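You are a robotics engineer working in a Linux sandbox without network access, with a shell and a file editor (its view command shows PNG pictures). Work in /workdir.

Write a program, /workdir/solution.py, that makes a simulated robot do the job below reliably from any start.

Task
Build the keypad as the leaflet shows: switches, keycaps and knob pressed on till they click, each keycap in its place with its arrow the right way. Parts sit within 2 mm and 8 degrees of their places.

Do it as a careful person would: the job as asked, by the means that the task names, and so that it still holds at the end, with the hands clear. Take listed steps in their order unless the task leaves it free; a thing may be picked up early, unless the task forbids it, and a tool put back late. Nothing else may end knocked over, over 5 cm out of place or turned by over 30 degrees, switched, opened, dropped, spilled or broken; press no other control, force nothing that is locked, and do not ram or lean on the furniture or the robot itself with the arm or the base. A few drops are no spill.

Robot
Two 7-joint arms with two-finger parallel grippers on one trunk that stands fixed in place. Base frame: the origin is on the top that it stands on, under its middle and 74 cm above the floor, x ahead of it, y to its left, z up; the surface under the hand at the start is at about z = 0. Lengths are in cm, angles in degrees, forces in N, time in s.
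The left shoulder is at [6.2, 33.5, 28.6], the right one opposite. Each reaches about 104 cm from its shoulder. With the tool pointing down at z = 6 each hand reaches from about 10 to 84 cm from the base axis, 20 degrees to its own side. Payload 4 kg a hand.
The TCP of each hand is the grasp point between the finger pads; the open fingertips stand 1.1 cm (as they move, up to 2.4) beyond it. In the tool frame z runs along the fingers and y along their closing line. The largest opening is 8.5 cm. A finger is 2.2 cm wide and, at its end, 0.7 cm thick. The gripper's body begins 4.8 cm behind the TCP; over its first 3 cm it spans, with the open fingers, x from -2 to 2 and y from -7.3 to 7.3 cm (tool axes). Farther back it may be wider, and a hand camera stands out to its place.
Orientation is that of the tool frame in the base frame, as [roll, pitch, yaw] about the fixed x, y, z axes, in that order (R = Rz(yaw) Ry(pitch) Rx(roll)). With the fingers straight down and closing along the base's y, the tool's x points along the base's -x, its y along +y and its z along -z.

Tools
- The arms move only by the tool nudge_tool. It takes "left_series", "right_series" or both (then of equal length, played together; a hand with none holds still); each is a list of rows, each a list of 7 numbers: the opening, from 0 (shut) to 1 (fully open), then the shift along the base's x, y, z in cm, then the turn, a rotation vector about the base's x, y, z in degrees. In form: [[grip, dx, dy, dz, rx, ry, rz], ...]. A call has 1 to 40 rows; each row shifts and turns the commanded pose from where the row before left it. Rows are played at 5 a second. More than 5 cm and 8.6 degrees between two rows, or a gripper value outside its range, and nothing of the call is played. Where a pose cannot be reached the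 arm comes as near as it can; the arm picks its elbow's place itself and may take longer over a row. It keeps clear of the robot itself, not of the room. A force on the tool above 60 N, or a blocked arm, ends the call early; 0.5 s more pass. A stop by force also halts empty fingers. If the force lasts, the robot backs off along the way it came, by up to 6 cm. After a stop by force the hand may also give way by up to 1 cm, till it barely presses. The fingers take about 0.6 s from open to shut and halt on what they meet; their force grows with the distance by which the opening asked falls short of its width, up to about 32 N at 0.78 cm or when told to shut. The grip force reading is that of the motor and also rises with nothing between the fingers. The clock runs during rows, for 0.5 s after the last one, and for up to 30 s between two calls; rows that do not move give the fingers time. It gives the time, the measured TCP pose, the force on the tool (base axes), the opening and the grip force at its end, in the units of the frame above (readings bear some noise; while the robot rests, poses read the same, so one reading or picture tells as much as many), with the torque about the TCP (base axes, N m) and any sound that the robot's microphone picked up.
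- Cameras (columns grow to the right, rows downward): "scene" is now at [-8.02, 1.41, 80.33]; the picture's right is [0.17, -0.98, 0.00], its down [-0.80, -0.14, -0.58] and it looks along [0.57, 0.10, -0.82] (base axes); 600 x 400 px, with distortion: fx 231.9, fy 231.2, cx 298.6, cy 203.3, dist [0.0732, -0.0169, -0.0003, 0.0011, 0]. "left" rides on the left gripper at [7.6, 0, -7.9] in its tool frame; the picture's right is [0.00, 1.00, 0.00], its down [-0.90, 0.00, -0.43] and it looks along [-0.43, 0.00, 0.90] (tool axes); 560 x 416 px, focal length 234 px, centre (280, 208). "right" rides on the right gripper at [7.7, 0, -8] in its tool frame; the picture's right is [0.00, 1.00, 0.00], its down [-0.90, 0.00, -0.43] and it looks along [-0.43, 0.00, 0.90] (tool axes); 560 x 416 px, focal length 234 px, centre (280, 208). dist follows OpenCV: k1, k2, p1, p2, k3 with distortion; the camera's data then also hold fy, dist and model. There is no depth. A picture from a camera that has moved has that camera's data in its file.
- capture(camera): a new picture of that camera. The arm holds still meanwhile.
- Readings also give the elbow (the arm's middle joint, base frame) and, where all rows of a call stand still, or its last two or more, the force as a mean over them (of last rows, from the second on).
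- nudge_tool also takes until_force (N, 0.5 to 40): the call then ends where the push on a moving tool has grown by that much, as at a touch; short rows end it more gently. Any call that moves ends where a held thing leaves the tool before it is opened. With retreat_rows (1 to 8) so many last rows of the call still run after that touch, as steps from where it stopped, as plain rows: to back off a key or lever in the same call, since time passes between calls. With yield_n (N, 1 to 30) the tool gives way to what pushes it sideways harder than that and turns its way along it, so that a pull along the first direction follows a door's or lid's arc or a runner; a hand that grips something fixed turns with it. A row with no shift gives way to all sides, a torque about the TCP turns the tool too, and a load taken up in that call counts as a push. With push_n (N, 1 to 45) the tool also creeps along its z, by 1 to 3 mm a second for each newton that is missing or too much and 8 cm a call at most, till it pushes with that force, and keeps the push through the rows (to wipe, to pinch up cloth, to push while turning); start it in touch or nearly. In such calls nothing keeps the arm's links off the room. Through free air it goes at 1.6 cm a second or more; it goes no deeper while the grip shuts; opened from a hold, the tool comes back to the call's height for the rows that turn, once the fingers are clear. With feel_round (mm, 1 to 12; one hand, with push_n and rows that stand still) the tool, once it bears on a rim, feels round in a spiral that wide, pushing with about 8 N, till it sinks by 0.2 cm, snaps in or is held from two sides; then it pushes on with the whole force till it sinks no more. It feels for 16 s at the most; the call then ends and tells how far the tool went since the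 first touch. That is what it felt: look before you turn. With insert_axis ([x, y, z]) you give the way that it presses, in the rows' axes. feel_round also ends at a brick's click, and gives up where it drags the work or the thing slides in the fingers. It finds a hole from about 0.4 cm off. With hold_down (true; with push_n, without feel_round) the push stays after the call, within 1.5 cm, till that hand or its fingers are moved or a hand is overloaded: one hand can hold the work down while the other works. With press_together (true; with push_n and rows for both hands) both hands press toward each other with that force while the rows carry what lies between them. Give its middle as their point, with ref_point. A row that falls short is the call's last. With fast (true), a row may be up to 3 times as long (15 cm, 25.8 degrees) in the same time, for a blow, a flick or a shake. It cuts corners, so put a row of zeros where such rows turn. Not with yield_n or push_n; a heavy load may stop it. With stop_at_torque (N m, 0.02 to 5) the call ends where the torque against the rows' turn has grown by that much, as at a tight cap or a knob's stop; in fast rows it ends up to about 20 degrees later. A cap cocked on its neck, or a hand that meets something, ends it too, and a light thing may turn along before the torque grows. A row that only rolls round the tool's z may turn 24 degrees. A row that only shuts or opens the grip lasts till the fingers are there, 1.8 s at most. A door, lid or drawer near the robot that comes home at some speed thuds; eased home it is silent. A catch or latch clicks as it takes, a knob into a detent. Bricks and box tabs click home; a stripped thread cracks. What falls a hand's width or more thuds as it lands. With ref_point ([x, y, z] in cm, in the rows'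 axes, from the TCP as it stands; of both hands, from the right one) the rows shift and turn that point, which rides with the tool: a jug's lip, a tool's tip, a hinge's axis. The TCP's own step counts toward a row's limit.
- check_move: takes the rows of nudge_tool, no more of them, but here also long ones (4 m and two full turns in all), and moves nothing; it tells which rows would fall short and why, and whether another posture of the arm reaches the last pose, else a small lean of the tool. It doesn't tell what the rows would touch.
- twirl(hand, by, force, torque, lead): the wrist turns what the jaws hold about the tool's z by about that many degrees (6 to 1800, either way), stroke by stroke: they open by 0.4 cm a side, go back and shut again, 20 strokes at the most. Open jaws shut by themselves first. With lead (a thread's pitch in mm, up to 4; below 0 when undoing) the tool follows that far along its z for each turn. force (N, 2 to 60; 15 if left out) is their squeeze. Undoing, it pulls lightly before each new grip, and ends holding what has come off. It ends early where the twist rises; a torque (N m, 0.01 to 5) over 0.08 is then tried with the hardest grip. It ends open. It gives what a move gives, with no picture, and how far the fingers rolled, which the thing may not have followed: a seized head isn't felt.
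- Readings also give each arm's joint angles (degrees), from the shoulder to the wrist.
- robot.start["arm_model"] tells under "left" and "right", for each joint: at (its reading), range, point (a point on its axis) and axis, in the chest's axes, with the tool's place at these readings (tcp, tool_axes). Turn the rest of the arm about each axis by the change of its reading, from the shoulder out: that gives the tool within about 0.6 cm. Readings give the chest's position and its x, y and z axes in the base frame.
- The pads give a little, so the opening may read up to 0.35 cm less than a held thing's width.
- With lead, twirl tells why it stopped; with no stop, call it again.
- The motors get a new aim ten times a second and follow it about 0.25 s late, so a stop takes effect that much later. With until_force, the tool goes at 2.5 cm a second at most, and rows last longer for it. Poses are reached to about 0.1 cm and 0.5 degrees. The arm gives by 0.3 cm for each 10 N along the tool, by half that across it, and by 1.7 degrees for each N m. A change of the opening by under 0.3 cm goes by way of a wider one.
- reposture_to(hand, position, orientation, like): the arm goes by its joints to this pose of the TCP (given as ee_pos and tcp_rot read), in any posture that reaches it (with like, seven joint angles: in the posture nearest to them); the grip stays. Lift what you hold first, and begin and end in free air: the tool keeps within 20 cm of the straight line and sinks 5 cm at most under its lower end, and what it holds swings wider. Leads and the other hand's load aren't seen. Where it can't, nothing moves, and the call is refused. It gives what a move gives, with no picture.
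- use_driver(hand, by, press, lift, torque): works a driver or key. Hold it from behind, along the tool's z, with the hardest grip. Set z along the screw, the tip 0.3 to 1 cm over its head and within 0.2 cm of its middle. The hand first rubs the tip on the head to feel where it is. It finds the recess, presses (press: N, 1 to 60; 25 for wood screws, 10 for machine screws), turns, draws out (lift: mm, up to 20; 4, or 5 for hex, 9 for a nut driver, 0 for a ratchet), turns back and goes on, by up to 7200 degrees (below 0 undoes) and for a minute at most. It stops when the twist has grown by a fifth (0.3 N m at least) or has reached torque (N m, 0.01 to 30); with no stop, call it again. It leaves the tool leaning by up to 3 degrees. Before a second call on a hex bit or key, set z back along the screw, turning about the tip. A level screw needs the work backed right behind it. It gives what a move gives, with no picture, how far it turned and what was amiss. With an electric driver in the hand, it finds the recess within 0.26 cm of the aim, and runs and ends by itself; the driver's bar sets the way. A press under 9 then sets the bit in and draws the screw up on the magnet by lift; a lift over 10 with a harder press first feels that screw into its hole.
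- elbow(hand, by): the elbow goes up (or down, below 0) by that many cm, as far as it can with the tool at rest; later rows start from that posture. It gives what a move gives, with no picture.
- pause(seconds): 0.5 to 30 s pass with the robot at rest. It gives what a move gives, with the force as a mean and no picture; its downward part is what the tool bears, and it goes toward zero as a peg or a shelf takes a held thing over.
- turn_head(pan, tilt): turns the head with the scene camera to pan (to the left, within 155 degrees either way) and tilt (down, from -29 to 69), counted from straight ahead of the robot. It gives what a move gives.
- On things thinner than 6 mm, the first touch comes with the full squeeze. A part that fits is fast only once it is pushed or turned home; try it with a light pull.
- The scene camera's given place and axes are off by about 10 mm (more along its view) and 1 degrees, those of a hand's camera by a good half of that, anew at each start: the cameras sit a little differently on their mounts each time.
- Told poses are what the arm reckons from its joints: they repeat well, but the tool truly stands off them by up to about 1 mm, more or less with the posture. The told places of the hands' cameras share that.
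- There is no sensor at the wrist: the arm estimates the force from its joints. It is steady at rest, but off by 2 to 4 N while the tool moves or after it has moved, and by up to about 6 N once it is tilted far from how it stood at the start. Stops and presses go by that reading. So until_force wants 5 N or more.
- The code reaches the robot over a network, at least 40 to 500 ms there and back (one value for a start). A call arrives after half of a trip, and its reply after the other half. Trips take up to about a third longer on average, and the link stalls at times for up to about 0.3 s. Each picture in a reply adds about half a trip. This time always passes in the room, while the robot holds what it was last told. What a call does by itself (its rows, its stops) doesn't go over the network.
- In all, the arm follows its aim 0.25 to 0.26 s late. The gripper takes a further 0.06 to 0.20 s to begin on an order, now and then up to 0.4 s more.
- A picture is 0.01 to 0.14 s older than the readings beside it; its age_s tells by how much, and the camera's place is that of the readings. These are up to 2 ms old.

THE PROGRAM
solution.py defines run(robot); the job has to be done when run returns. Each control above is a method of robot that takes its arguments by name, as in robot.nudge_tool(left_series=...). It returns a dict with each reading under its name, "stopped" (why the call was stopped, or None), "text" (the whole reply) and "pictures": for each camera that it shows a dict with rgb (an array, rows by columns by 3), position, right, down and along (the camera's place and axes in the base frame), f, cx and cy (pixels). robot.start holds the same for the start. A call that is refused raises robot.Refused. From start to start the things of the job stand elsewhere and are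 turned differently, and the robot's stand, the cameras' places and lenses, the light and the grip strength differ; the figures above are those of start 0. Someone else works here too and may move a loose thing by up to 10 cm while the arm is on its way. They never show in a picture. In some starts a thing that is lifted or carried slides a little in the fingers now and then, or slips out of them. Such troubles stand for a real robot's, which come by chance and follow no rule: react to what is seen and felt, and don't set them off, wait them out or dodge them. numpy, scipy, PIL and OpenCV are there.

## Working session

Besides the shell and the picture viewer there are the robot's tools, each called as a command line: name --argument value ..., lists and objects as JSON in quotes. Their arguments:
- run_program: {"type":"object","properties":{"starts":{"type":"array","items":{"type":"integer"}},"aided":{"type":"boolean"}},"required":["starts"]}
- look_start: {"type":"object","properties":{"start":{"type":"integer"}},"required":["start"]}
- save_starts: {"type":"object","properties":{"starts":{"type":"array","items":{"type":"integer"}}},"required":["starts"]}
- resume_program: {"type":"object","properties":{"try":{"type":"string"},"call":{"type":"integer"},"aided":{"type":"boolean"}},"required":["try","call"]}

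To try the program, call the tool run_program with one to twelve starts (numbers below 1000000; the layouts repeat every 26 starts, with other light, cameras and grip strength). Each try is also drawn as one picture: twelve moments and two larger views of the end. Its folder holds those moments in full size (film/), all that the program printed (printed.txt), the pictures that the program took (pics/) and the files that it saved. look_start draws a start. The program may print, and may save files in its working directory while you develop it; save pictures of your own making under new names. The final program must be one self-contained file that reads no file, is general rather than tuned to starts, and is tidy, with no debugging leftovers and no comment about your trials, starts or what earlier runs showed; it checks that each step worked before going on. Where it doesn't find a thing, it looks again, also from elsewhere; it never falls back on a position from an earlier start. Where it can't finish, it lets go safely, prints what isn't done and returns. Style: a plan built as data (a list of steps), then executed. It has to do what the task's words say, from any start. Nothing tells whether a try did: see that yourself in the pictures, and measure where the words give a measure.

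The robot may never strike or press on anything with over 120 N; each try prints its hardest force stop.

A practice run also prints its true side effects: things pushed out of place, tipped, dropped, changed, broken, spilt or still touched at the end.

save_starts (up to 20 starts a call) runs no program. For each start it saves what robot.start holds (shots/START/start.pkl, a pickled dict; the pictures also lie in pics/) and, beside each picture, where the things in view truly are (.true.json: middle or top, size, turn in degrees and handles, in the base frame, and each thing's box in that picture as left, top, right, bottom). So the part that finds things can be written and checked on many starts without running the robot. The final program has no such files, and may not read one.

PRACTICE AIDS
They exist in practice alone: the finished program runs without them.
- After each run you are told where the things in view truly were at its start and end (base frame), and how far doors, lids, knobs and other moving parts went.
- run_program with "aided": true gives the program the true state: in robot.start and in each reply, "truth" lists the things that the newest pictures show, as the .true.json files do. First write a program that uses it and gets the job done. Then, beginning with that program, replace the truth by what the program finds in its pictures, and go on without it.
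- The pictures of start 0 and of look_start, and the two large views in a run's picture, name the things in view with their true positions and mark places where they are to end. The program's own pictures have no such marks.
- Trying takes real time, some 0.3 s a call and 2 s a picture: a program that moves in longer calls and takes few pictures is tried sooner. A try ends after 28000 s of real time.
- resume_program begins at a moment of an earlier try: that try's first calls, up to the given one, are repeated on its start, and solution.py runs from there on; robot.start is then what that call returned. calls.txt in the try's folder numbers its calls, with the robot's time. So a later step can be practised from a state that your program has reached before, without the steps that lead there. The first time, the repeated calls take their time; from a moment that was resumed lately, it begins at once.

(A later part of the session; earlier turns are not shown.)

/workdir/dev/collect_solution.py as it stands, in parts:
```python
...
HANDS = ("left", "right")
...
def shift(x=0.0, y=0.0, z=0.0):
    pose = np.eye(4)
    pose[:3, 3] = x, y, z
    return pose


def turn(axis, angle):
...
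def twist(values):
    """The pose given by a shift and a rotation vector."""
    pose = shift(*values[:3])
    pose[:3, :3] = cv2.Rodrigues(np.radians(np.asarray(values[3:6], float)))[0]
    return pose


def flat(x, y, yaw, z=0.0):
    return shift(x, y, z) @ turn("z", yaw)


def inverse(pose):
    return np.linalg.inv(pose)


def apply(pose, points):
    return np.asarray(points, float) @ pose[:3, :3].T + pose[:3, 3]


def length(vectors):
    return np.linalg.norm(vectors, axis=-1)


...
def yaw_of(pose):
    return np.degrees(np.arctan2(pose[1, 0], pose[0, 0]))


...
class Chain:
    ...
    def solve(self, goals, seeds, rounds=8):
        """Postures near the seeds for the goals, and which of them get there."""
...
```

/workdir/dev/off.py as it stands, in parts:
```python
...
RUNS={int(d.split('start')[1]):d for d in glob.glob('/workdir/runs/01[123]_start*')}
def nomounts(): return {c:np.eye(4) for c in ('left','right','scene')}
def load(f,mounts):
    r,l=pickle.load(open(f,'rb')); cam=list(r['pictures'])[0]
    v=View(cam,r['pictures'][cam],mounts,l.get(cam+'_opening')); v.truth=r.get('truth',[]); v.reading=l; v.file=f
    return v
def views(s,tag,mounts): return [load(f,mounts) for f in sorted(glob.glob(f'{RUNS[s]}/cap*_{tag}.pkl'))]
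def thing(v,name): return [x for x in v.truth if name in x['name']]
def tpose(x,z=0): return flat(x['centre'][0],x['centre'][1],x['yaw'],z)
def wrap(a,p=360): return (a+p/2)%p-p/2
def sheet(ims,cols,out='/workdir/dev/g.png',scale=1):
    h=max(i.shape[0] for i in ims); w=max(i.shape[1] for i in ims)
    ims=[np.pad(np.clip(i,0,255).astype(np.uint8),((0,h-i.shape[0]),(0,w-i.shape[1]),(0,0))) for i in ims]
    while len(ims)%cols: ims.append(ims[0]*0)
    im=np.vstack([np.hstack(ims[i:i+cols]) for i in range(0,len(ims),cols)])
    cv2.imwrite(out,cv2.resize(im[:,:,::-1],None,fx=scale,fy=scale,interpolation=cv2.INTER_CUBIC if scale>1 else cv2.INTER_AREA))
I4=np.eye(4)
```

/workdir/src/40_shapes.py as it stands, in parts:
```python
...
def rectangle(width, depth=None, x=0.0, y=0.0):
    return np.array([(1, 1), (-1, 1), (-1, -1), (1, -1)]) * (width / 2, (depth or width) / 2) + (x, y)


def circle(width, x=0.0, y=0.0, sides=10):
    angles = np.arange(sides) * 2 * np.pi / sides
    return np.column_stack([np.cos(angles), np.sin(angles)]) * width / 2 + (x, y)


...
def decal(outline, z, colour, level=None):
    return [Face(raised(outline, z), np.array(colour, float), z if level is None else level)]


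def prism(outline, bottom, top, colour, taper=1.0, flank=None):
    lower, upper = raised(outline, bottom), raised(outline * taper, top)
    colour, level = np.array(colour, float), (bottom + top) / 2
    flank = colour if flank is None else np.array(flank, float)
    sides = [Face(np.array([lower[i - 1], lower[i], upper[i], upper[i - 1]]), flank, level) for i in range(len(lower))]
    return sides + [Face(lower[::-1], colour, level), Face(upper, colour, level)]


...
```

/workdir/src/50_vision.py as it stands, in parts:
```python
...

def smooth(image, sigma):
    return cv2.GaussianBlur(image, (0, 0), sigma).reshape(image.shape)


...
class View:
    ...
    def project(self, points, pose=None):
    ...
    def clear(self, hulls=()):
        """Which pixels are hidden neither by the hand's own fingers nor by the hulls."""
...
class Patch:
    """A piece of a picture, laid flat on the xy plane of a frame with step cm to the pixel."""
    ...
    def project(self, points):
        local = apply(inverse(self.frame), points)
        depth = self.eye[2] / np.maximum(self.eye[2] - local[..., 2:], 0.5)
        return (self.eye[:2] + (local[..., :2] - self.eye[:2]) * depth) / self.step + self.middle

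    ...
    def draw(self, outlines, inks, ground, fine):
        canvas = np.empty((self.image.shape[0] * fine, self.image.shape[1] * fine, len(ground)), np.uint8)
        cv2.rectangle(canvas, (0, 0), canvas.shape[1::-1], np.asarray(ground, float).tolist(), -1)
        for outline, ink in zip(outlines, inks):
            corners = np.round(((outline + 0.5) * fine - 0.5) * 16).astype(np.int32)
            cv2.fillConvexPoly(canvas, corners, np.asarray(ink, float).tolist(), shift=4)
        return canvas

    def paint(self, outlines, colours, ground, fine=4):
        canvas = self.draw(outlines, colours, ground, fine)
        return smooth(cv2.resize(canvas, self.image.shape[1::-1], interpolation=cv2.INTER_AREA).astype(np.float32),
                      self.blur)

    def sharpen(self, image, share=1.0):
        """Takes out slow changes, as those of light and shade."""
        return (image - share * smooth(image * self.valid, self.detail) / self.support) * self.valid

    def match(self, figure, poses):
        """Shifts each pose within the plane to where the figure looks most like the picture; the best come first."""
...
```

View /workdir/dev/g.png

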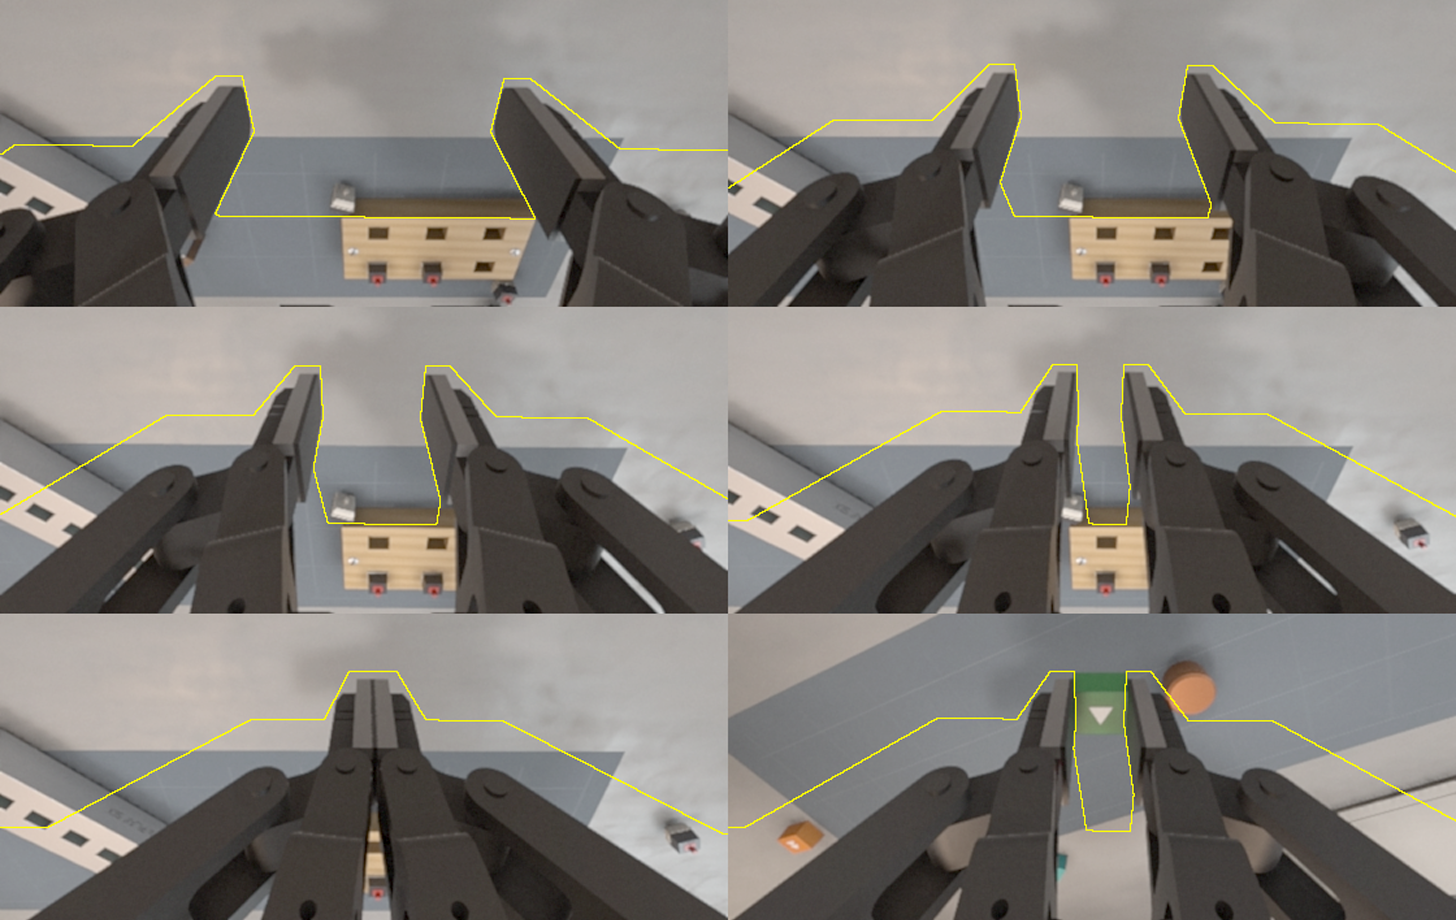

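```bash
cd /workdir && cat >> src/50_vision.py <<'E'

    def explain(self, figure, pose):
        """Gives each face the colour that suits the picture best; returns the colours and what is left over."""
        faces, outlines, shades = zip(*self.outlines(figure, pose))
        usual = {None: self.ground, **dict(zip(faces, shades))}
        labels = {face: label for label, face in enumerate(usual)}
        rows, columns = self.image.shape[:2]
        cells = np.arange(rows * columns).reshape(rows, columns).repeat(4, 0).repeat(4, 1) * len(labels)
        canvas = self.draw(outlines, [[labels[face]] for face in faces], [0], 4)
        cover = np.bincount((cells + canvas[..., 0]).ravel(), minlength=rows * columns * len(labels)) / 16
        cover = smooth(cover.reshape(rows, columns, -1).astype(np.float32), self.blur)
        design = self.sharpen(cover, 0.9).reshape(rows * columns, -1)
        pull = np.diag(0.004 * (cover * self.valid).sum((0, 1)) + 0.1)
        colours = np.array(list(usual.values()), np.float32)
        left = rest = self.sharpen(self.image, 0.9).reshape(-1, 3) - design @ colours
        for scale in (60, 20):
            weighted = design / (1 + (left ** 2).mean(1, keepdims=True) / scale ** 2)
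            change = np.linalg.solve(weighted.T @ design + pull, weighted.T @ rest).astype(np.float32)
            left = rest - design @ change
        return dict(zip(usual, np.clip(colours + change, 0, 255))), left, (pull @ change ** 2).mean(1).sum()

    def portray(self, figure, pose, colours):
        faces, outlines, shades = zip(*self.outlines(figure, pose))
        return self.paint(outlines, [colours.get(face, shade) for face, shade in zip(faces, shades)], colours[None])


def fit(patches, figure, pose, spread, pivot=None, radius=1.0, rounds=10):
    """Moves a figure till it suits the patches; returns its pose and the misfit.

    spread tells how far it may be off along and about the axes of pivot; radius is its size.
    """
    pivot = shift(*pose[:3, 3]) if pivot is None else pivot
    free = np.flatnonzero(spread)
    steps = (0.6 * patches[0].step * np.repeat([1, np.degrees(1 / radius)], 3))[free]
    stiffness = (steps / np.array(spread)[free]) ** 2 * 3

    def posed(values):
        return pivot @ twist(np.eye(6)[:, free] @ (values * steps)) @ inverse(pivot) @ pose

    values, best = np.zeros(len(free)), (np.inf, pose)
    for remaining in range(rounds, -1, -1):
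        curvature, slope, misfit = np.diag(stiffness), -stiffness * values, stiffness @ values ** 2
        for patch in patches:
            colours, left, oddness = patch.explain(figure, posed(values))
            excess = 1 + (left ** 2).mean(1) / NOISE ** 2
            misfit += np.log(excess).sum() + oddness / NOISE ** 2
            if remaining:
                changes = np.array([patch.sharpen(patch.portray(figure, posed(values + way), colours)
                                                  - patch.portray(figure, posed(values - way), colours), 0.9).ravel()
                                    for way in np.eye(len(free))]) / 2
                weighted = changes / excess.repeat(3) / (3 * NOISE ** 2)
                curvature, slope = curvature + weighted @ changes.T, slope + weighted @ left.ravel()
        best = min(best, (misfit, posed(values)), key=lambda item: item[0])
        change = np.linalg.solve(curvature, slope) * 1.3
        if np.abs(change).max() < 0.08:
            break
        values = values + np.clip(change, -3, 3)
    return best[::-1]
E
sed -i 's/^def smooth(image, sigma):/NOISE = 12.0\n\n\ndef smooth(image, sigma):/' src/50_vision.py
cat > dev/t2.py <<'E'
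from off import *
HP=np.array([(x,0,2.2) for x in HOLES])
def sight(v,case):
    c=apply(case,(0,0,2.2))
    p=Patch(v,shift(*c),24,0.2)
    sc,pose=p.match([(CASE,I4)],[case@turn('z',a) for a in range(-12,13,3)])[0]
    mid=shift(-2.4,0,2.2)
    for step,spread in ((0.16,(1,1,2,0,0,5)),(0.06,(1,1,1,1,1,3))):
        pose,mis=fit([Patch(v,pose@mid,(7.8,1.9),step)],[(CASE,I4)],pose,spread,pose@mid,5)
    p=Patch(v,pose@mid,(7.8,1.9),0.2)
    ok=np.array([p.valid[int(round(y)),int(round(x)),0]>0 for x,y in p.project(apply(pose,HP))])
    return sc,pose,ok
def ba(S,case):
    def res(x):
        r=[(v.project(apply(flat(*x[6:9]),HP),v.told@twist(x[:6]))-px)[ok].ravel() for v,px,ok in S]
        return np.concatenate(r+[x[:6]*.3])
    o=least_squares(res,np.r_[np.zeros(6),case[:2,3],yaw_of(case)])
    return o.x,np.sqrt(np.mean(o.fun[:-6]**2)),np.sqrt(np.diag(np.linalg.inv(o.jac.T@o.jac)))*.3
if __name__=='__main__':
  out={}
  for s in sorted(RUNS):
    m=nomounts(); V=views(s,'cal',m); line=''; t=time.time(); out[s]=nomounts()
    for h in HANDS:
        S=[]; scs=[]
        for v in V:
            if v.camera!=h: continue
            case=tpose(thing(v,'case')[0]); sc,pose,ok=sight(v,case); scs.append(sc); S.append((v,v.project(apply(pose,HP)),ok))
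        x,rms,sd=ba(S,case); out[s][h]=twist(x[:6]); out[s]['case'+h]=flat(*x[6:9])
        line+=' | n%d sc%.2f rms%.2f %s sdz%.2f err %s'%(len(S),min(scs),rms,x[:3].round(1),sd[2],(x[6:8]-case[:2,3]).round(2))
    print(s,line,round(time.time()-t))
  pickle.dump(out,open('dev/mounts.pkl','wb'))
E
python dev/t2.py
```

```text
26  | n4 sc0.44 rms9.20 [-3.1  4.9  1. ] sdz0.02 err [ 2.78 -0.48] | n4 sc0.58 rms0.11 [ 0.5  0.  -0.8] sdz0.02 err [-0.    0.06] 2
27  | n4 sc0.51 rms0.14 [-0.5  0.6 -0.8] sdz0.01 err [-0.14  0.14] | n4 sc0.79 rms0.09 [ 0.3 -0.5 -0.2] sdz0.01 err [-0.04  0.03] 2
28  | n4 sc0.76 rms0.07 [ 0.6 -0.5 -0.5] sdz0.01 err [0.06 0.1 ] | n4 sc0.67 rms0.08 [ 0.5 -0.1  0.6] sdz0.01 err [-0.03 -0.07] 2
29  | n4 sc0.40 rms22.94 [-9.1  2.2  3.5] sdz0.03 err [5.44 0.83] | n4 sc0.65 rms0.15 [ 0.1 -0.1 -0.9] sdz0.02 err [ 0.03 -0.03] 2
30  | n4 sc0.50 rms0.11 [-0.5  0.3 -0.8] sdz0.02 err [-0.09 -0.15] | n4 sc0.43 rms14.91 [-2.9  6.6  9.1] sdz0.02 err [ 1.66 -6.18] 2
31  | n4 sc0.74 rms0.12 [ 0.2 -0.2 -0.2] sdz0.01 err [-0.04  0.05] | n4 sc0.38 rms0.11 [-0.9 -0.2 -1.3] sdz0.02 err [-0.07 -0.02] 2
32  | n4 sc0.74 rms0.11 [-0.1 -0.   0.3] sdz0.01 err [-0.08  0.05] | n4 sc0.64 rms0.12 [-0.2  0.4 -0.7] sdz0.01 err [-0.01 -0.03] 2
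33  | n4 sc0.72 rms0.10 [-0.1  0.3 -0. ] sdz0.01 err [-0.05 -0.03] | n4 sc0.46 rms12.09 [3.5 0.8 2.2] sdz0.02 err [0.2  2.45] 2
34  | n4 sc0.69 rms0.13 [ 0.1 -0.3 -0.6] sdz0.01 err [0.03 0.04] | n4 sc0.72 rms0.12 [-0.2 -0.   0.3] sdz0.01 err [ 0.03 -0.1 ] 2
35  | n4 sc0.73 rms0.07 [-0.6 -0.   0.1] sdz0.01 err [ 0.19 -0.02] | n4 sc0.74 rms0.10 [ 0.1  0.1 -0.1] sdz0.01 err [0.05 0.02] 2
36  | n4 sc0.55 rms0.13 [ 0.3 -0.2  0.8] sdz0.01 err [-0.07 -0.13] | n4 sc0.73 rms0.20 [-1.2 -0.2 -0.5] sdz0.01 err [-0.01 -0.07] 2
37  | n4 sc0.70 rms0.09 [-0.8  0.3 -0.1] sdz0.01 err [ 0.   -0.09] | n4 sc0.51 rms0.15 [-0.1  0.  -1. ] sdz0.02 err [ 0.22 -0.04] 2
38  | n4 sc0.72 rms0.07 [-0.   0.4  0.3] sdz0.01 err [-0.05 -0.06] | n4 sc0.70 rms0.13 [-0.  -0.2  0.4] sdz0.01 err [-0.    0.02] 2
39  | n4 sc0.73 rms0.19 [-0.1 -0.2 -0.2] sdz0.01 err [-0.01 -0.03] | n4 sc0.51 rms0.06 [ 0.1  0.3 -1.2] sdz0.02 err [-0.18  0.01] 2
40  | n4 sc0.66 rms0.10 [-0.3 -0.9 -1. ] sdz0.02 err [ 0.02 -0.08] | n4 sc0.66 rms0.17 [ 0.1  0.  -0.6] sdz0.01 err [-0.05 -0.11] 2
41  | n4 sc0.78 rms0.25 [-0.2  0.2 -0. ] sdz0.01 err [0.21 0.01] | n4 sc0.64 rms0.11 [-0.5  0.5 -0.2] sdz0.01 err [ 0.05 -0.04] 2
42  | n4 sc0.60 rms0.11 [0.2 0.3 1. ] sdz0.01 err [-0.07 -0.13] | n4 sc0.75 rms0.14 [-0.1 -0.3  0.2] sdz0.01 err [0.03 0.1 ] 2
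43  | n4 sc0.72 rms0.17 [ 0.1 -0.1  0.3] sdz0.01 err [-0.18 -0.02] | n4 sc0.68 rms0.13 [-0.1 -0.1 -0.6] sdz0.01 err [-0.02  0.01] 2
44  | n4 sc0.71 rms0.10 [-0.2  0.  -0.3] sdz0.01 err [0.11 0.11] | n4 sc0.64 rms0.14 [-0.7 -0.  -0.7] sdz0.01 err [0.01 0.09] 2
45  | n4 sc0.66 rms0.19 [-0.7  0.4 -0.2] sdz0.01 err [ 0.12 -0.02] | n4 sc0.71 rms0.17 [-0.4  0.1 -0.3] sdz0.01 err [-0.07  0.14] 2
46  | n4 sc0.66 rms0.09 [0.6 0.3 0.4] sdz0.01 err [-0.06  0.13] | n4 sc0.47 rms0.18 [-0.1  0.3 -1. ] sdz0.02 err [ 0.05 -0.02] 2
47  | n4 sc0.67 rms0.07 [-0.1  0.3 -0.5] sdz0.01 err [ 0.12 -0.01] | n4 sc0.78 rms0.11 [ 0.2 -0.4  0.3] sdz0.01 err [0.03 0.03] 2
48  | n4 sc0.68 rms0.24 [0.3 0.1 0.5] sdz0.01 err [-0.06 -0.  ] | n4 sc0.72 rms0.07 [ 0.2  0.1 -0.1] sdz0.01 err [-0.09  0.02] 2
49  | n4 sc0.71 rms0.16 [-0.1 -0.4  0. ] sdz0.01 err [-0.02 -0.05] | n4 sc0.54 rms0.10 [ 0.1 -0.1 -1.1] sdz0.02 err [0.05 0.04] 2
50  | n4 sc0.61 rms0.07 [-0.7  0.1  0.9] sdz0.01 err [-0.07 -0.04] | n4 sc0.67 rms0.12 [1.  0.5 0.8] sdz0.01 err [ 0.02 -0.  ] 2
51  | n4 sc0.64 rms0.08 [ 0.1 -0.8  0.5] sdz0.01 err [-0.2  0. ] | n4 sc0.78 rms0.16 [-0.8  0.2  0.4] sdz0.01 err [-0.06  0.02] 2
```

```bash
cd /workdir && python - <<'E'
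import re
s=open('dev/t2.py').read()
s=s.replace("S.append((v,v.project(apply(pose,HP)),ok))","S.append((v,v.project(apply(pose,HP)),ok)); m[h]=twist(ba(S,case)[0][:6])")
s=s.replace("' | n%d sc%.2f rms%.2f %s sdz%.2f err %s'%(len(S),min(scs),rms,x[:3].round(1),sd[2],(x[6:8]-case[:2,3]).round(2))","' %.2f,%.2f,%.2f'%(scs[0],min(scs[1:]),rms)").replace("print(s,line,round(time.time()-t))","print(s,line,end=' | ')")
open('dev/t2.py','w').write(s)
E
python dev/t2.py
cat >> dev/off.py <<'E'
import os
if os.path.exists('/workdir/dev/mounts.pkl'): MOUNTS=pickle.load(open('/workdir/dev/mounts.pkl','rb'))
def closeups(tag,name,starts=None):
    """(start, view, truth) with the thing nearest to the aim"""
    for s in starts or sorted(RUNS):
        for v in views(s,tag,MOUNTS[s]):
            c=thing(v,name)
            if not c: continue
            x=min(c,key=lambda x:length(v.project(x['centre'],v.told)-(280,165)))
            if length(v.project(x['centre'],v.told)-(280,165))<12: yield s,v,x
E
cat > dev/t3.py <<'E'
from off import *
ims=[];ex=[]
for col in 'blue green orange purple teal red'.split():
    A=[]
    for s,v,x in closeups(col+'keycap',col):
        A.append(Patch(v,tpose(x,1.2),1.5,0.01).image[::-1])
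    ref=A[0]
    for it in range(2):
        B=[]
        for a in A:
            r=cv2.matchTemplate(a.min(2),ref.min(2)[70:-70,70:-70],cv2.TM_CCOEFF_NORMED)[40:-40,40:-40]; _,sc,_,c=cv2.minMaxLoc(r); B.append((sc,c[0]-30,c[1]-30))
        B=np.array(B); d=(B[:,1:]-B[:,1:].mean(0)).round().astype(int)
        ref=np.mean([np.roll(a,(-k[1],-k[0]),(0,1)) for a,k in zip(A,d)],0)
    print(col,len(A),B[:,0].min().round(2),d.std(0),ref[80:90,80:220].mean((0,1)),np.std([a[80:90,100:200].mean((0,1)) for a in A],0))
    ref=ref.copy(); ref[::10,::10]=(255,255,0); ref[::50,::2]=0; ref[::2,::50]=0
    ims.append(ref); ex+=[cv2.resize(a,(75,75),interpolation=cv2.INTER_AREA) for a in A[:24]]
for k in range(6): ims.append(np.vstack([np.hstack(ex[24*k+i:24*k+i+4]) for i in range(0,16,4)]))
sheet(ims,6)
E
python dev/t3.py
```

```text
26  0.64,0.77,0.11 0.71,0.73,0.12 | 27  0.66,0.76,0.12 0.87,0.80,0.09 | 28  0.82,0.80,0.10 0.75,0.74,0.12 | 29  0.63,0.77,0.15 0.73,0.77,0.15 | 30  0.73,0.70,0.14 0.64,0.82,0.17 | 31  0.79,0.75,0.12 0.51,0.63,0.10 | 32  0.83,0.75,0.11 0.70,0.81,0.12 | 33  0.76,0.74,0.10 0.60,0.68,0.07 | 34  0.78,0.75,0.15 0.80,0.71,0.14 | 35  0.87,0.72,0.09 0.82,0.76,0.11 | 36  0.67,0.74,0.14 0.76,0.78,0.19 | 37  0.83,0.74,0.09 0.67,0.72,0.16 | 38  0.75,0.71,0.07 0.83,0.74,0.12 | 39  0.86,0.69,0.19 0.66,0.80,0.06 | 40  0.73,0.80,0.11 0.74,0.77,0.16 | 41  0.86,0.79,0.25 0.81,0.71,0.13 | 42  0.74,0.70,0.08 0.81,0.73,0.12 | 43  0.82,0.75,0.13 0.77,0.83,0.10 | 44  0.78,0.75,0.11 0.71,0.76,0.15 | 45  0.79,0.73,0.19 0.80,0.77,0.17 | 46  0.82,0.67,0.06 0.63,0.74,0.18 | 47  0.79,0.81,0.08 0.81,0.80,0.10 | 48  0.80,0.74,0.22 0.75,0.71,0.07 | 49  0.82,0.72,0.15 0.69,0.80,0.11 | 50  0.74,0.70,0.06 0.83,0.72,0.12 | 51  0.76,0.81,0.08 0.86,0.78,0.16 | blue 26 0.93 [7.777 8.499] [ 74.863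 106.007 165.196] [16.662 20.316 25.678]
green 25 0.93 [7.879 7.718] [ 65.976 130.254  70.924] [18.535 28.19  19.375]
orange 25 0.97 [8.02  7.738] [206.984 112.204  49.125] [24.111 21.503 18.333]
purple 24 0.98 [7.604 5.923] [117.762  75.118 134.067] [22.317 16.425 23.691]
teal 26 0.96 [7.044 8.824] [ 55.717 131.895 123.814] [18.962 29.284 28.114]
red 25 0.96 [5.786 7.706] [187.458  61.982  54.311] [35.19  18.898 18.668]
```

View /workdir/dev/g.png

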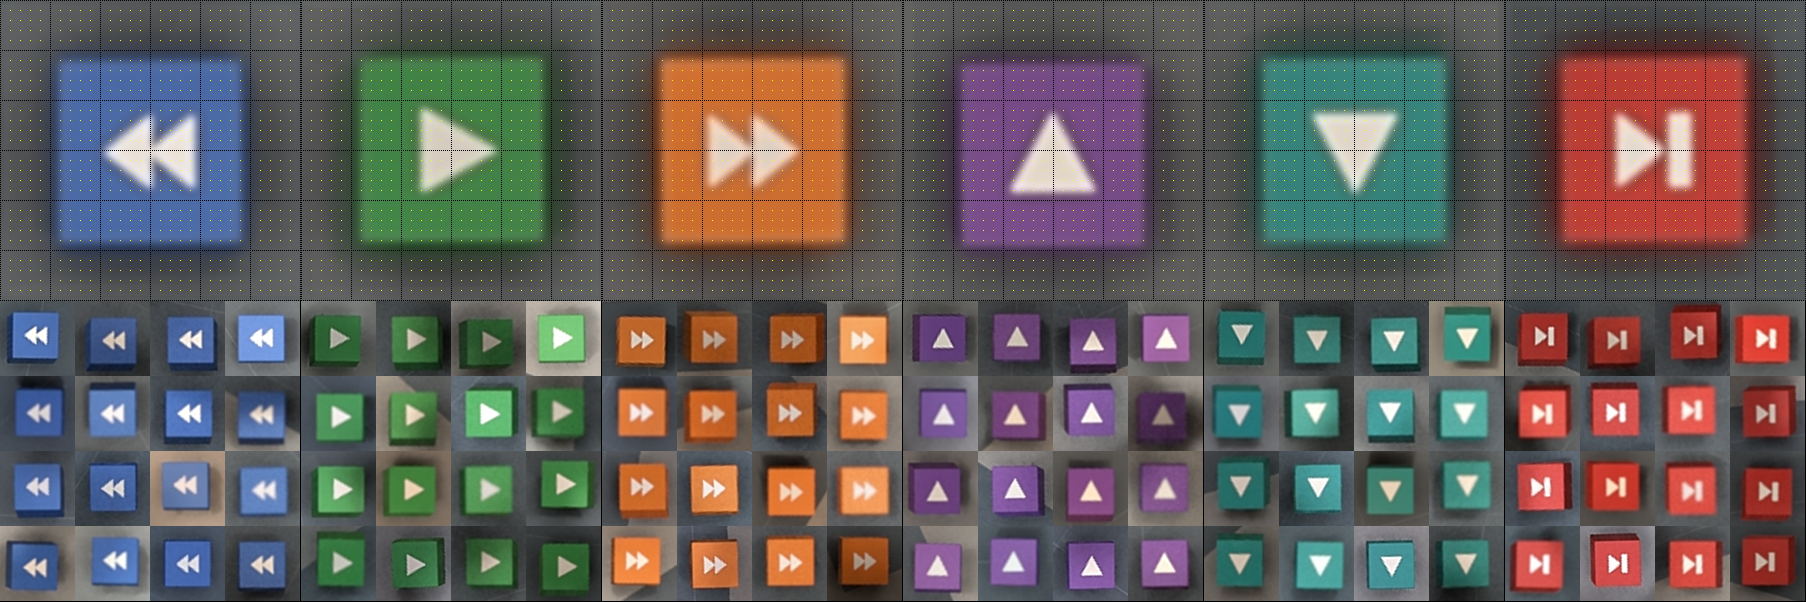

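```bash
cd /workdir && cat > dev/models.py <<'E'
from off import *
def tri(base,tip,half,up=False):
    p=np.array([(base,half),(base,-half),(tip,0)])
    if tip<base: p=p[::-1]
    return p[:,::-1][::-1] if up else p
CC=dict(blue=(75,106,170),green=(64,132,74),orange=(207,114,52),purple=(115,76,140),teal=(55,134,130),red=(187,63,57))
def cap(col,d):
    A=dict(blue=[tri(d['b1'],-d['t1'],d['h2']),tri(d['b2'],-d['t2'],d['h2'])],orange=[tri(-d['b1'],d['t1'],d['h2']),tri(-d['b2'],d['t2'],d['h2'])],
      green=[tri(-d['gb'],d['gt'],d['h'])],purple=[tri(-d['pb'],d['pt'],d['h'],1)],teal=[tri(d['pb'],-d['pt'],d['h'],1)],
      red=[tri(-d['rb'],d['rt'],d['h2']),rectangle(d['rw'],2*d['h2'],d['rx'])])[col]
    return prism(rectangle(d['w0']),0,d['z'],CC[col],d['w1']/d['w0'])+[f for a in A for f in decal(a,d['z'],WHITE)]
DC=dict(w0=2.0,w1=1.85,z=1.2,b1=.45,t1=.03,b2=.02,t2=.48,h2=.38,gb=.32,gt=.48,h=.43,pb=.38,pt=.45,rb=.38,rt=.15,rw=.24,rx=.26)
def switch(d):
    return (prism(circle(d['pin'],sides=6),0,d['z1'],CREAM)+prism(rectangle(d['w1']),d['z1'],d['z2'],CREAM,d['w2']/d['w1'])+prism(rectangle(d['fl']),d['z2'],d['z3'],CREAM)
      +prism(rectangle(d['w3']),d['z3'],d['z4'],BLACK,d['w4']/d['w3'])+prism(rectangle(d['r']),d['z4'],d['z5'],RED)+prism(circle(d['st'],sides=4),d['z5'],2.0,RED))
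DS=dict(pin=.38,z1=.3,w1=1.25,w2=1.42,z2=.8,fl=1.56,z3=.9,w3=1.5,w4=1.38,z4=1.55,r=.7,z5=1.63,st=.45)
def knob(d): return prism(circle(d['w0'],sides=16),0,d['z1'],(190,115,70))+prism(circle(d['w0'],sides=16),d['z1'],d['z'],(200,125,80),d['w1']/d['w0'])
DK=dict(w0=2.82,z1=1.7,z=1.8,w1=2.6)
E
cat > dev/t4.py <<'E'
from models import *
ims=[]
L=[(s,v,x) for s,v,x in closeups('keyswitch','switch') if x['tilt']<3 and x['centre'][2]<1.2][::5][:20]
K=list(closeups('copperknob','knob'))[:10]
for (s,v,x) in L+K:
    fig=[(switch(DS) if 'switch' in x['name'] else knob(DK),I4)]
    p=Patch(v,shift(*x['centre']),1.8 if 'switch' in x['name'] else 2.4,0.06 if 'switch' in x['name'] else 0.08); t=time.time()
    pose,mis=fit([p],fig,tpose(x),(1,1,0,0,0,20))
    col,left,odd=p.explain(fig,pose)
    ims.append(255*(np.clip(np.vstack([p.image,p.portray(fig,pose,col)]),0,255)/255)**.7)
print(time.time()-t)
sheet(ims,10,scale=2.9)
E
python dev/t4.py
```

```text
0.04134654998779297
```

View /workdir/dev/g.png

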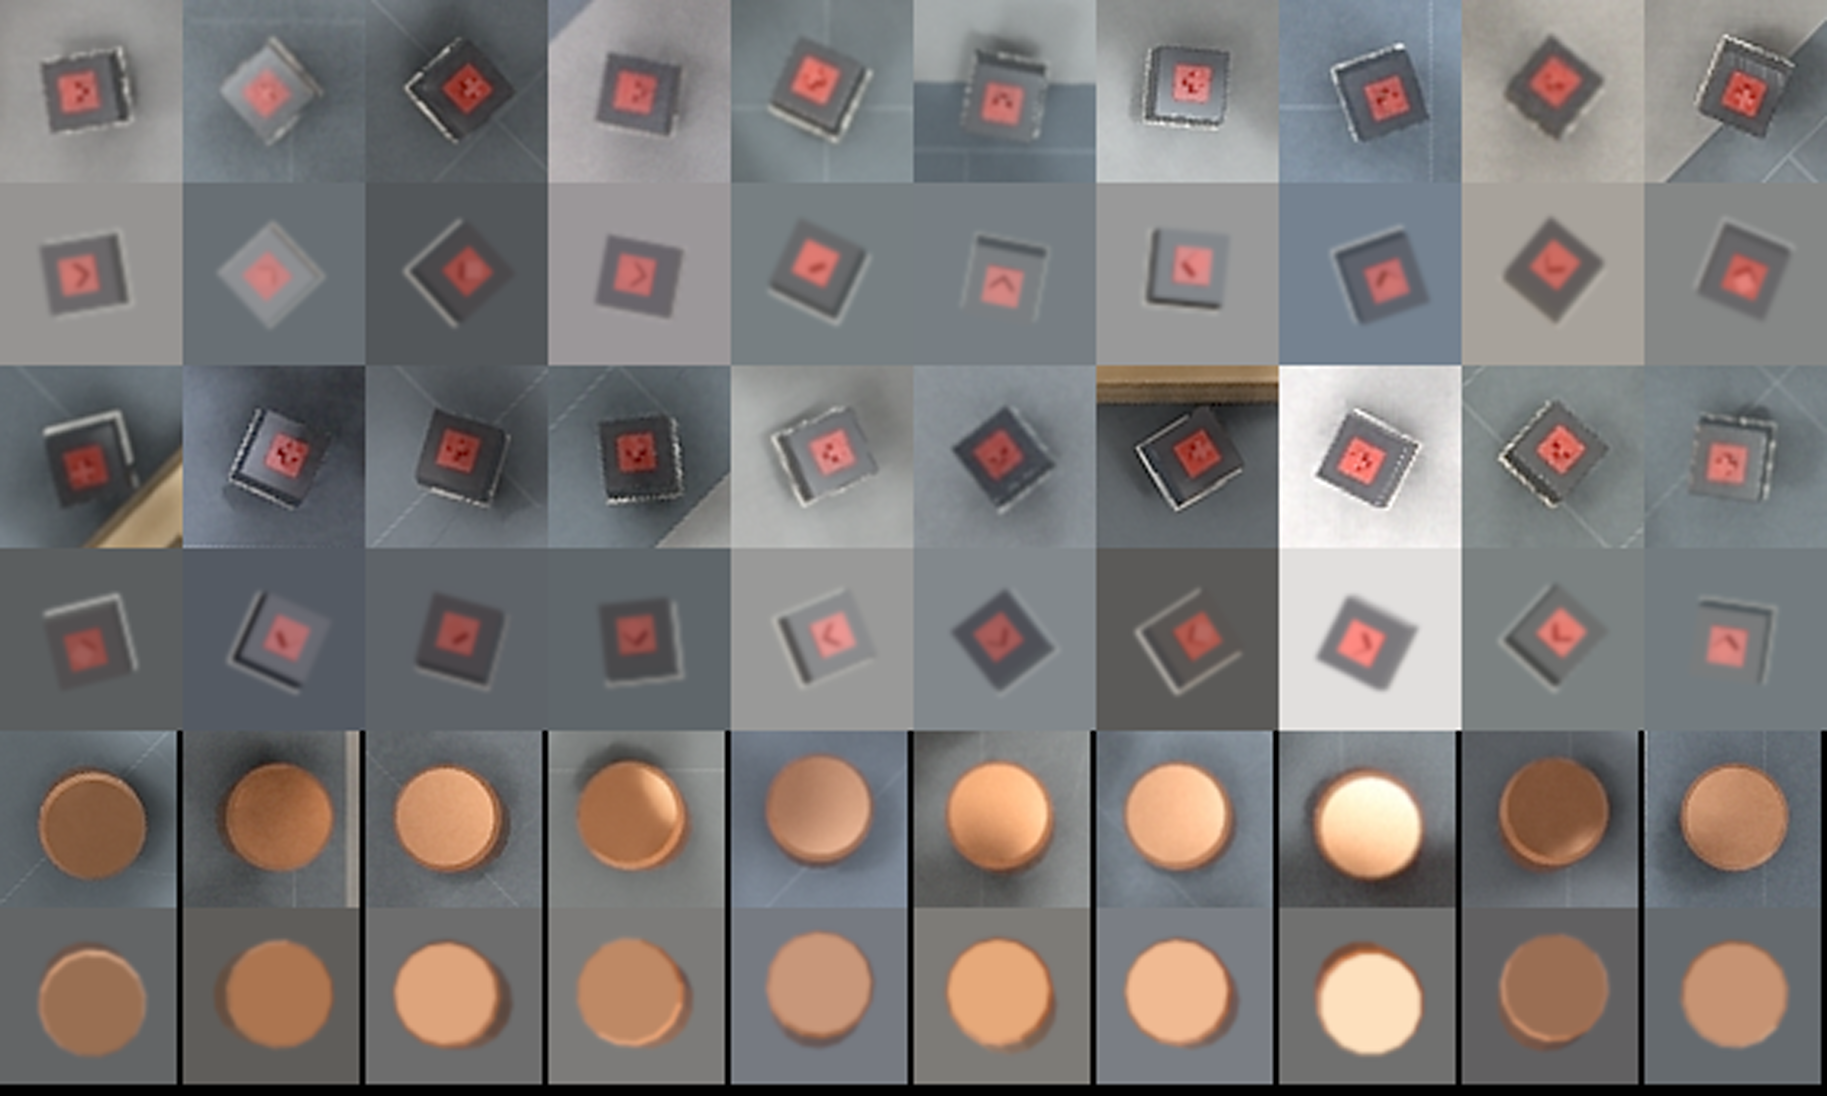

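```bash
cd /workdir && cat > dev/t5.py <<'E'
from models import *
import sys
kind=sys.argv[1]
rng=np.random.default_rng(0)
data=[]
for s in sorted(RUNS):
    for v in views(s,'*',MOUNTS[s])[7:]:
        cl=cv2.erode(v.clear(),np.ones((50,50)),borderValue=0)
        for x in thing(v,kind):
            d=np.array(x['centre'])-v.pose[:3,3]; u=v.project(x['centre'])
            if length(d)<20 and -d[2]/length(d)<.87 and 0<u[0]<559 and 0<u[1]<415 and cl[int(u[1]),int(u[0])] and x['tilt']<2 and x['centre'][2]<1.2:
                data.append([Patch(v,shift(*x['centre']),2.0 if kind!='knob' else 2.6,0.05),x,tpose(x),d[:2]/-d[2]])
print(len(data)); data=[data[i] for i in rng.permutation(len(data))[:60]]
D=dict({'switch':DS,'keycap':DC,'knob':DK}[kind])
def fig(x,D): return [({'switch':switch,'knob':knob}[kind](D) if kind!='keycap' else cap(x['name'].split()[0],D),I4)]
def cost(D): return sum(fit([p],fig(x,D),pose,(1,1,0,0,0,20),rounds=0)[1] for p,x,pose,_ in data)
for it in range(5):
    for e in data: e[2]=fit([e[0]],fig(e[1],D),e[2],(1,1,0,0,0,0 if kind=='knob' else 20))[0]
    c0=cost(D)
    for k in D:
        if k in('z','pin','z1' if kind=='switch' else ''): continue
        h=.025; a,b=cost({**D,k:D[k]-h}),cost({**D,k:D[k]+h}); cv=a+b-2*c0
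        st=np.clip((a-b)/2/cv,-1.5,1.5) if cv>0 else np.sign(a-b)
        c1=cost({**D,k:D[k]+st*h})
        if c1<c0: D[k]+=st*h; c0=c1
    E=np.array([e[2][:2,3]-e[1]['centre'][:2] for e in data]); G=np.array([e[3] for e in data])
    if it in (0,3,4): print(round(c0),{k:round(float(x),2) for k,x in D.items()},'height bias',round((E*G).sum()/(G*G).sum(),3),'rms',E.std(0),'yaw',np.std([wrap(yaw_of(e[2])-e[1]['yaw']) for e in data]).round(2))
E
export OMP_NUM_THREADS=1 OPENBLAS_NUM_THREADS=1; (python dev/t5.py switch > /tmp/a.txt 2>&1 & (python dev/t5.py keycap; python dev/t5.py knob) > /tmp/b.txt 2>&1; wait); cat /tmp/a.txt /tmp/b.txt
```

```text
76
90606 {'pin': 0.38, 'z1': 0.3, 'w1': 1.25, 'w2': 1.46, 'z2': 0.78, 'fl': 1.57, 'z3': 0.91, 'w3': 1.49, 'w4': 1.38, 'z4': 1.56, 'r': 0.69, 'z5': 1.63, 'st': 0.44} height bias 0.077 rms [0.103 0.088] yaw 1.1
89294 {'pin': 0.38, 'z1': 0.3, 'w1': 1.24, 'w2': 1.44, 'z2': 0.78, 'fl': 1.56, 'z3': 0.9, 'w3': 1.48, 'w4': 1.39, 'z4': 1.56, 'r': 0.69, 'z5': 1.63, 'st': 0.44} height bias 0.078 rms [0.104 0.09 ] yaw 0.71
89276 {'pin': 0.38, 'z1': 0.3, 'w1': 1.24, 'w2': 1.43, 'z2': 0.78, 'fl': 1.56, 'z3': 0.9, 'w3': 1.48, 'w4': 1.39, 'z4': 1.56, 'r': 0.69, 'z5': 1.63, 'st': 0.44} height bias 0.078 rms [0.104 0.09 ] yaw 0.69
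102
64476 {'w0': 1.99, 'w1': 1.84, 'z': 1.2, 'b1': 0.45, 't1': 0.04, 'b2': 0.01, 't2': 0.48, 'h2': 0.38, 'gb': 0.32, 'gt': 0.48, 'h': 0.45, 'pb': 0.38, 'pt': 0.46, 'rb': 0.38, 'rt': 0.14, 'rw': 0.22, 'rx': 0.26} height bias 0.051 rms [0.115 0.092] yaw 0.65
64186 {'w0': 1.99, 'w1': 1.83, 'z': 1.2, 'b1': 0.45, 't1': 0.04, 'b2': 0.01, 't2': 0.48, 'h2': 0.38, 'gb': 0.32, 'gt': 0.48, 'h': 0.45, 'pb': 0.38, 'pt': 0.46, 'rb': 0.38, 'rt': 0.13, 'rw': 0.21, 'rx': 0.26} height bias 0.051 rms [0.115 0.092] yaw 0.64
64186 {'w0': 1.99, 'w1': 1.83, 'z': 1.2, 'b1': 0.45, 't1': 0.04, 'b2': 0.01, 't2': 0.48, 'h2': 0.38, 'gb': 0.32, 'gt': 0.48, 'h': 0.45, 'pb': 0.38, 'pt': 0.46, 'rb': 0.38, 'rt': 0.13, 'rw': 0.21, 'rx': 0.26} height bias 0.051 rms [0.115 0.092] yaw 0.64
27
46046 {'w0': 2.84, 'z1': 1.66, 'z': 1.8, 'w1': 2.56} height bias -0.036 rms [0.103 0.065] yaw 0.0
44711 {'w0': 2.82, 'z1': 1.62, 'z': 1.8, 'w1': 2.55} height bias -0.003 rms [0.102 0.061] yaw 0.0
44667 {'w0': 2.81, 'z1': 1.61, 'z': 1.8, 'w1': 2.55} height bias -0.002 rms [0.101 0.062] yaw 0.0
```

```bash
cd /workdir && cat >> dev/models.py <<'E'
def case(d):
    return [(prism(rectangle(d['L'],d['W']),0,d['zc'],WALNUT,flank=BLACK)+decal(rectangle(d['l'],d['W']),d['zc'],BLACK)+decal(rectangle(d['l'],d['w']),2.2,METAL,3)+[f for x in HOLES for f in decal(rectangle(d['h'],x=x+d['dx']),d['zh'],BOARD,3)],I4),
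      (prism(circle(d['nut'],sides=6),2.2,d['zn'],METAL)+prism(circle(d['sh']),d['zn'],d['zs'],METAL),shift(d['xs']))]
DA=dict(L=23,W=5.4,zc=2.2,l=21.4,w=5.2,h=1.44,dx=0,zh=2.2,nut=1.15,zn=2.4,sh=.6,zs=3.7,xs=8.05)
E
cat > dev/t6.py <<'E'
from models import *
data=[]
for s in sorted(RUNS):
    for v in views(s,'cal',MOUNTS[s])[1::2]:
        c=MOUNTS[s]['case'+v.camera]; u=v.project(apply(c,(11,0,2.2)))
        if 0<u[0]<559 and 0<u[1]<260: data.append([Patch(v,c@shift(z=2.2),(12.3,3.8),0.06),c,abs(apply(inverse(c),v.pose[:3,3])[1])])
data.sort(key=lambda e:-e[2]); data=data[:24:2]
D=dict(DA)
def cost(D): return sum(fit([p],case(D),pose,(1,1,0,0,0,20),rounds=0)[1] for p,pose,_ in data)
for it in range(4):
    for e in data: e[1]=fit([e[0]],case(D),e[1],(1,1,0,0,0,20),radius=8)[0]
    c0=cost(D)
    for k in D:
        h=.03; a,b=cost({**D,k:D[k]-h}),cost({**D,k:D[k]+h}); cv=a+b-2*c0
        st=np.clip((a-b)/2/cv,-1.5,1.5) if cv>0 else np.sign(a-b)
        c1=cost({**D,k:D[k]+st*h})
        if c1<c0: D[k]+=st*h; c0=c1
print(round(c0),{k:round(float(x),2) for k,x in D.items()})
ims=[]
for p,pose,_ in data[:8:2]: ims+=[p.image,p.portray(case(D),pose,p.explain(case(D),pose)[0])]
sheet(ims,2,scale=2)
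E
python dev/t6.py
```

```text
234898 {'L': 23.05, 'W': 5.55, 'zc': 2.17, 'l': 21.38, 'w': 5.19, 'h': 1.42, 'dx': -0.01, 'zh': 2.2, 'nut': 1.16, 'zn': 2.35, 'sh': 0.64, 'zs': 3.72, 'xs': 8.03}
```

View /workdir/dev/g.png

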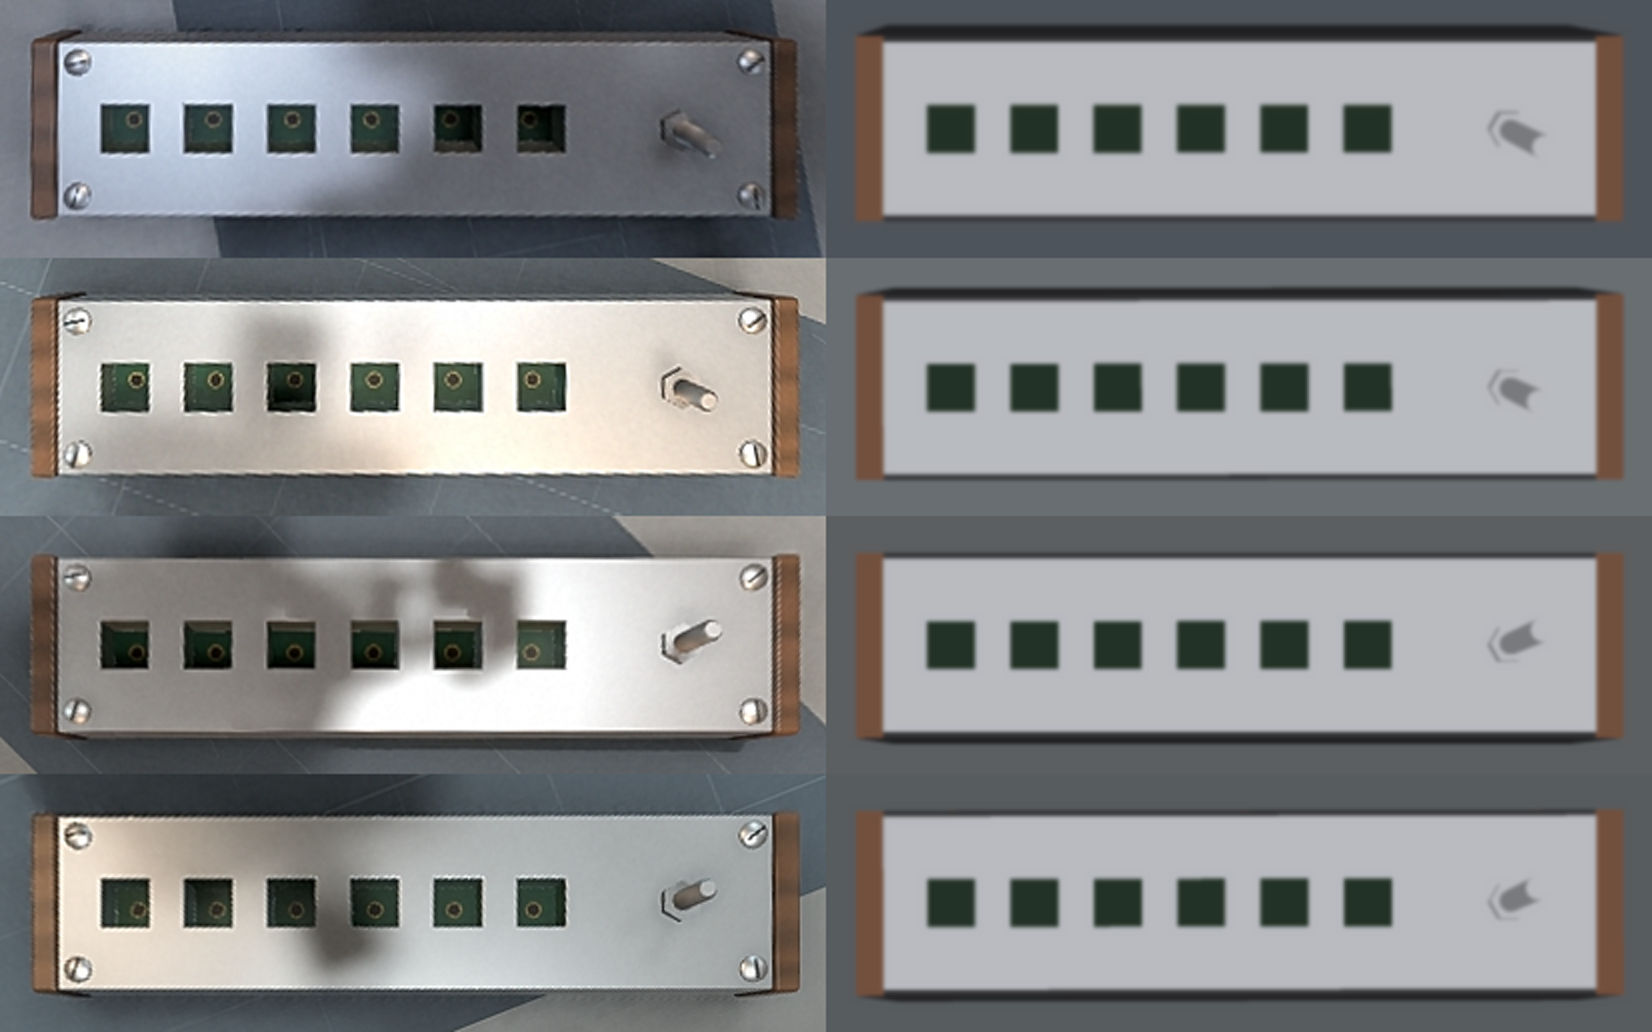

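```bash
cd /workdir
cat > dev/t7.py <<'E'
from off import *
ims=[]
def edges():
    b=np.array([(-21,-9.65,0),(21,-9.65,0),(21,4.1,26.5),(-21,4.1,26.5),(-21,-9.65,0)])
    base=np.array([(-17,-9.5,0),(-17,9.65,0),(17,9.65,0),(17,-9.5,0)])
    g=np.array([(10.5,-9,0),(10.5,8,0),(10.5,0,18.5)])
    return [b,base,g,g*(-1,1,1)]
C=[]
for s in sorted(RUNS):
    for v in views(s,'*',MOUNTS[s])[:7]:
        L=thing(v,'leaflet')
        if not L or v.camera=='scene': continue
        T=tpose(L[0]); u=v.project(apply(T,np.vstack(edges()))); cl=v.clear()
        n=np.mean([0<a<559 and 0<b<415 and cl[int(b),int(a)]>0 for a,b in u]); e=apply(inverse(T),v.pose[:3,3])
        if e[1]>20: C.append((n,s,v,T))
C.sort(key=lambda c:-c[0])
for n,s,v,T in C[:4]:
    im=cv2.resize(v.rgb,None,fx=1.6,fy=1.6,interpolation=cv2.INTER_CUBIC)
    for e in edges(): cv2.polylines(im,[((v.project(apply(T,e))+.5)*1.6).astype(np.int32)],0,(255,0,0))
    ims.append(im[:520])
sheet(ims,2)
E
python dev/t7.py
```

```text
Traceback (most recent call last):
  File "/workdir/dev/t7.py", line 21, in <module>
    sheet(ims,2)
    ~~~~~^^^^^^^
  File "/workdir/dev/off.py", line 16, in sheet
    h=max(i.shape[0] for i in ims); w=max(i.shape[1] for i in ims)
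ValueError: max() iterable argument is empty
```

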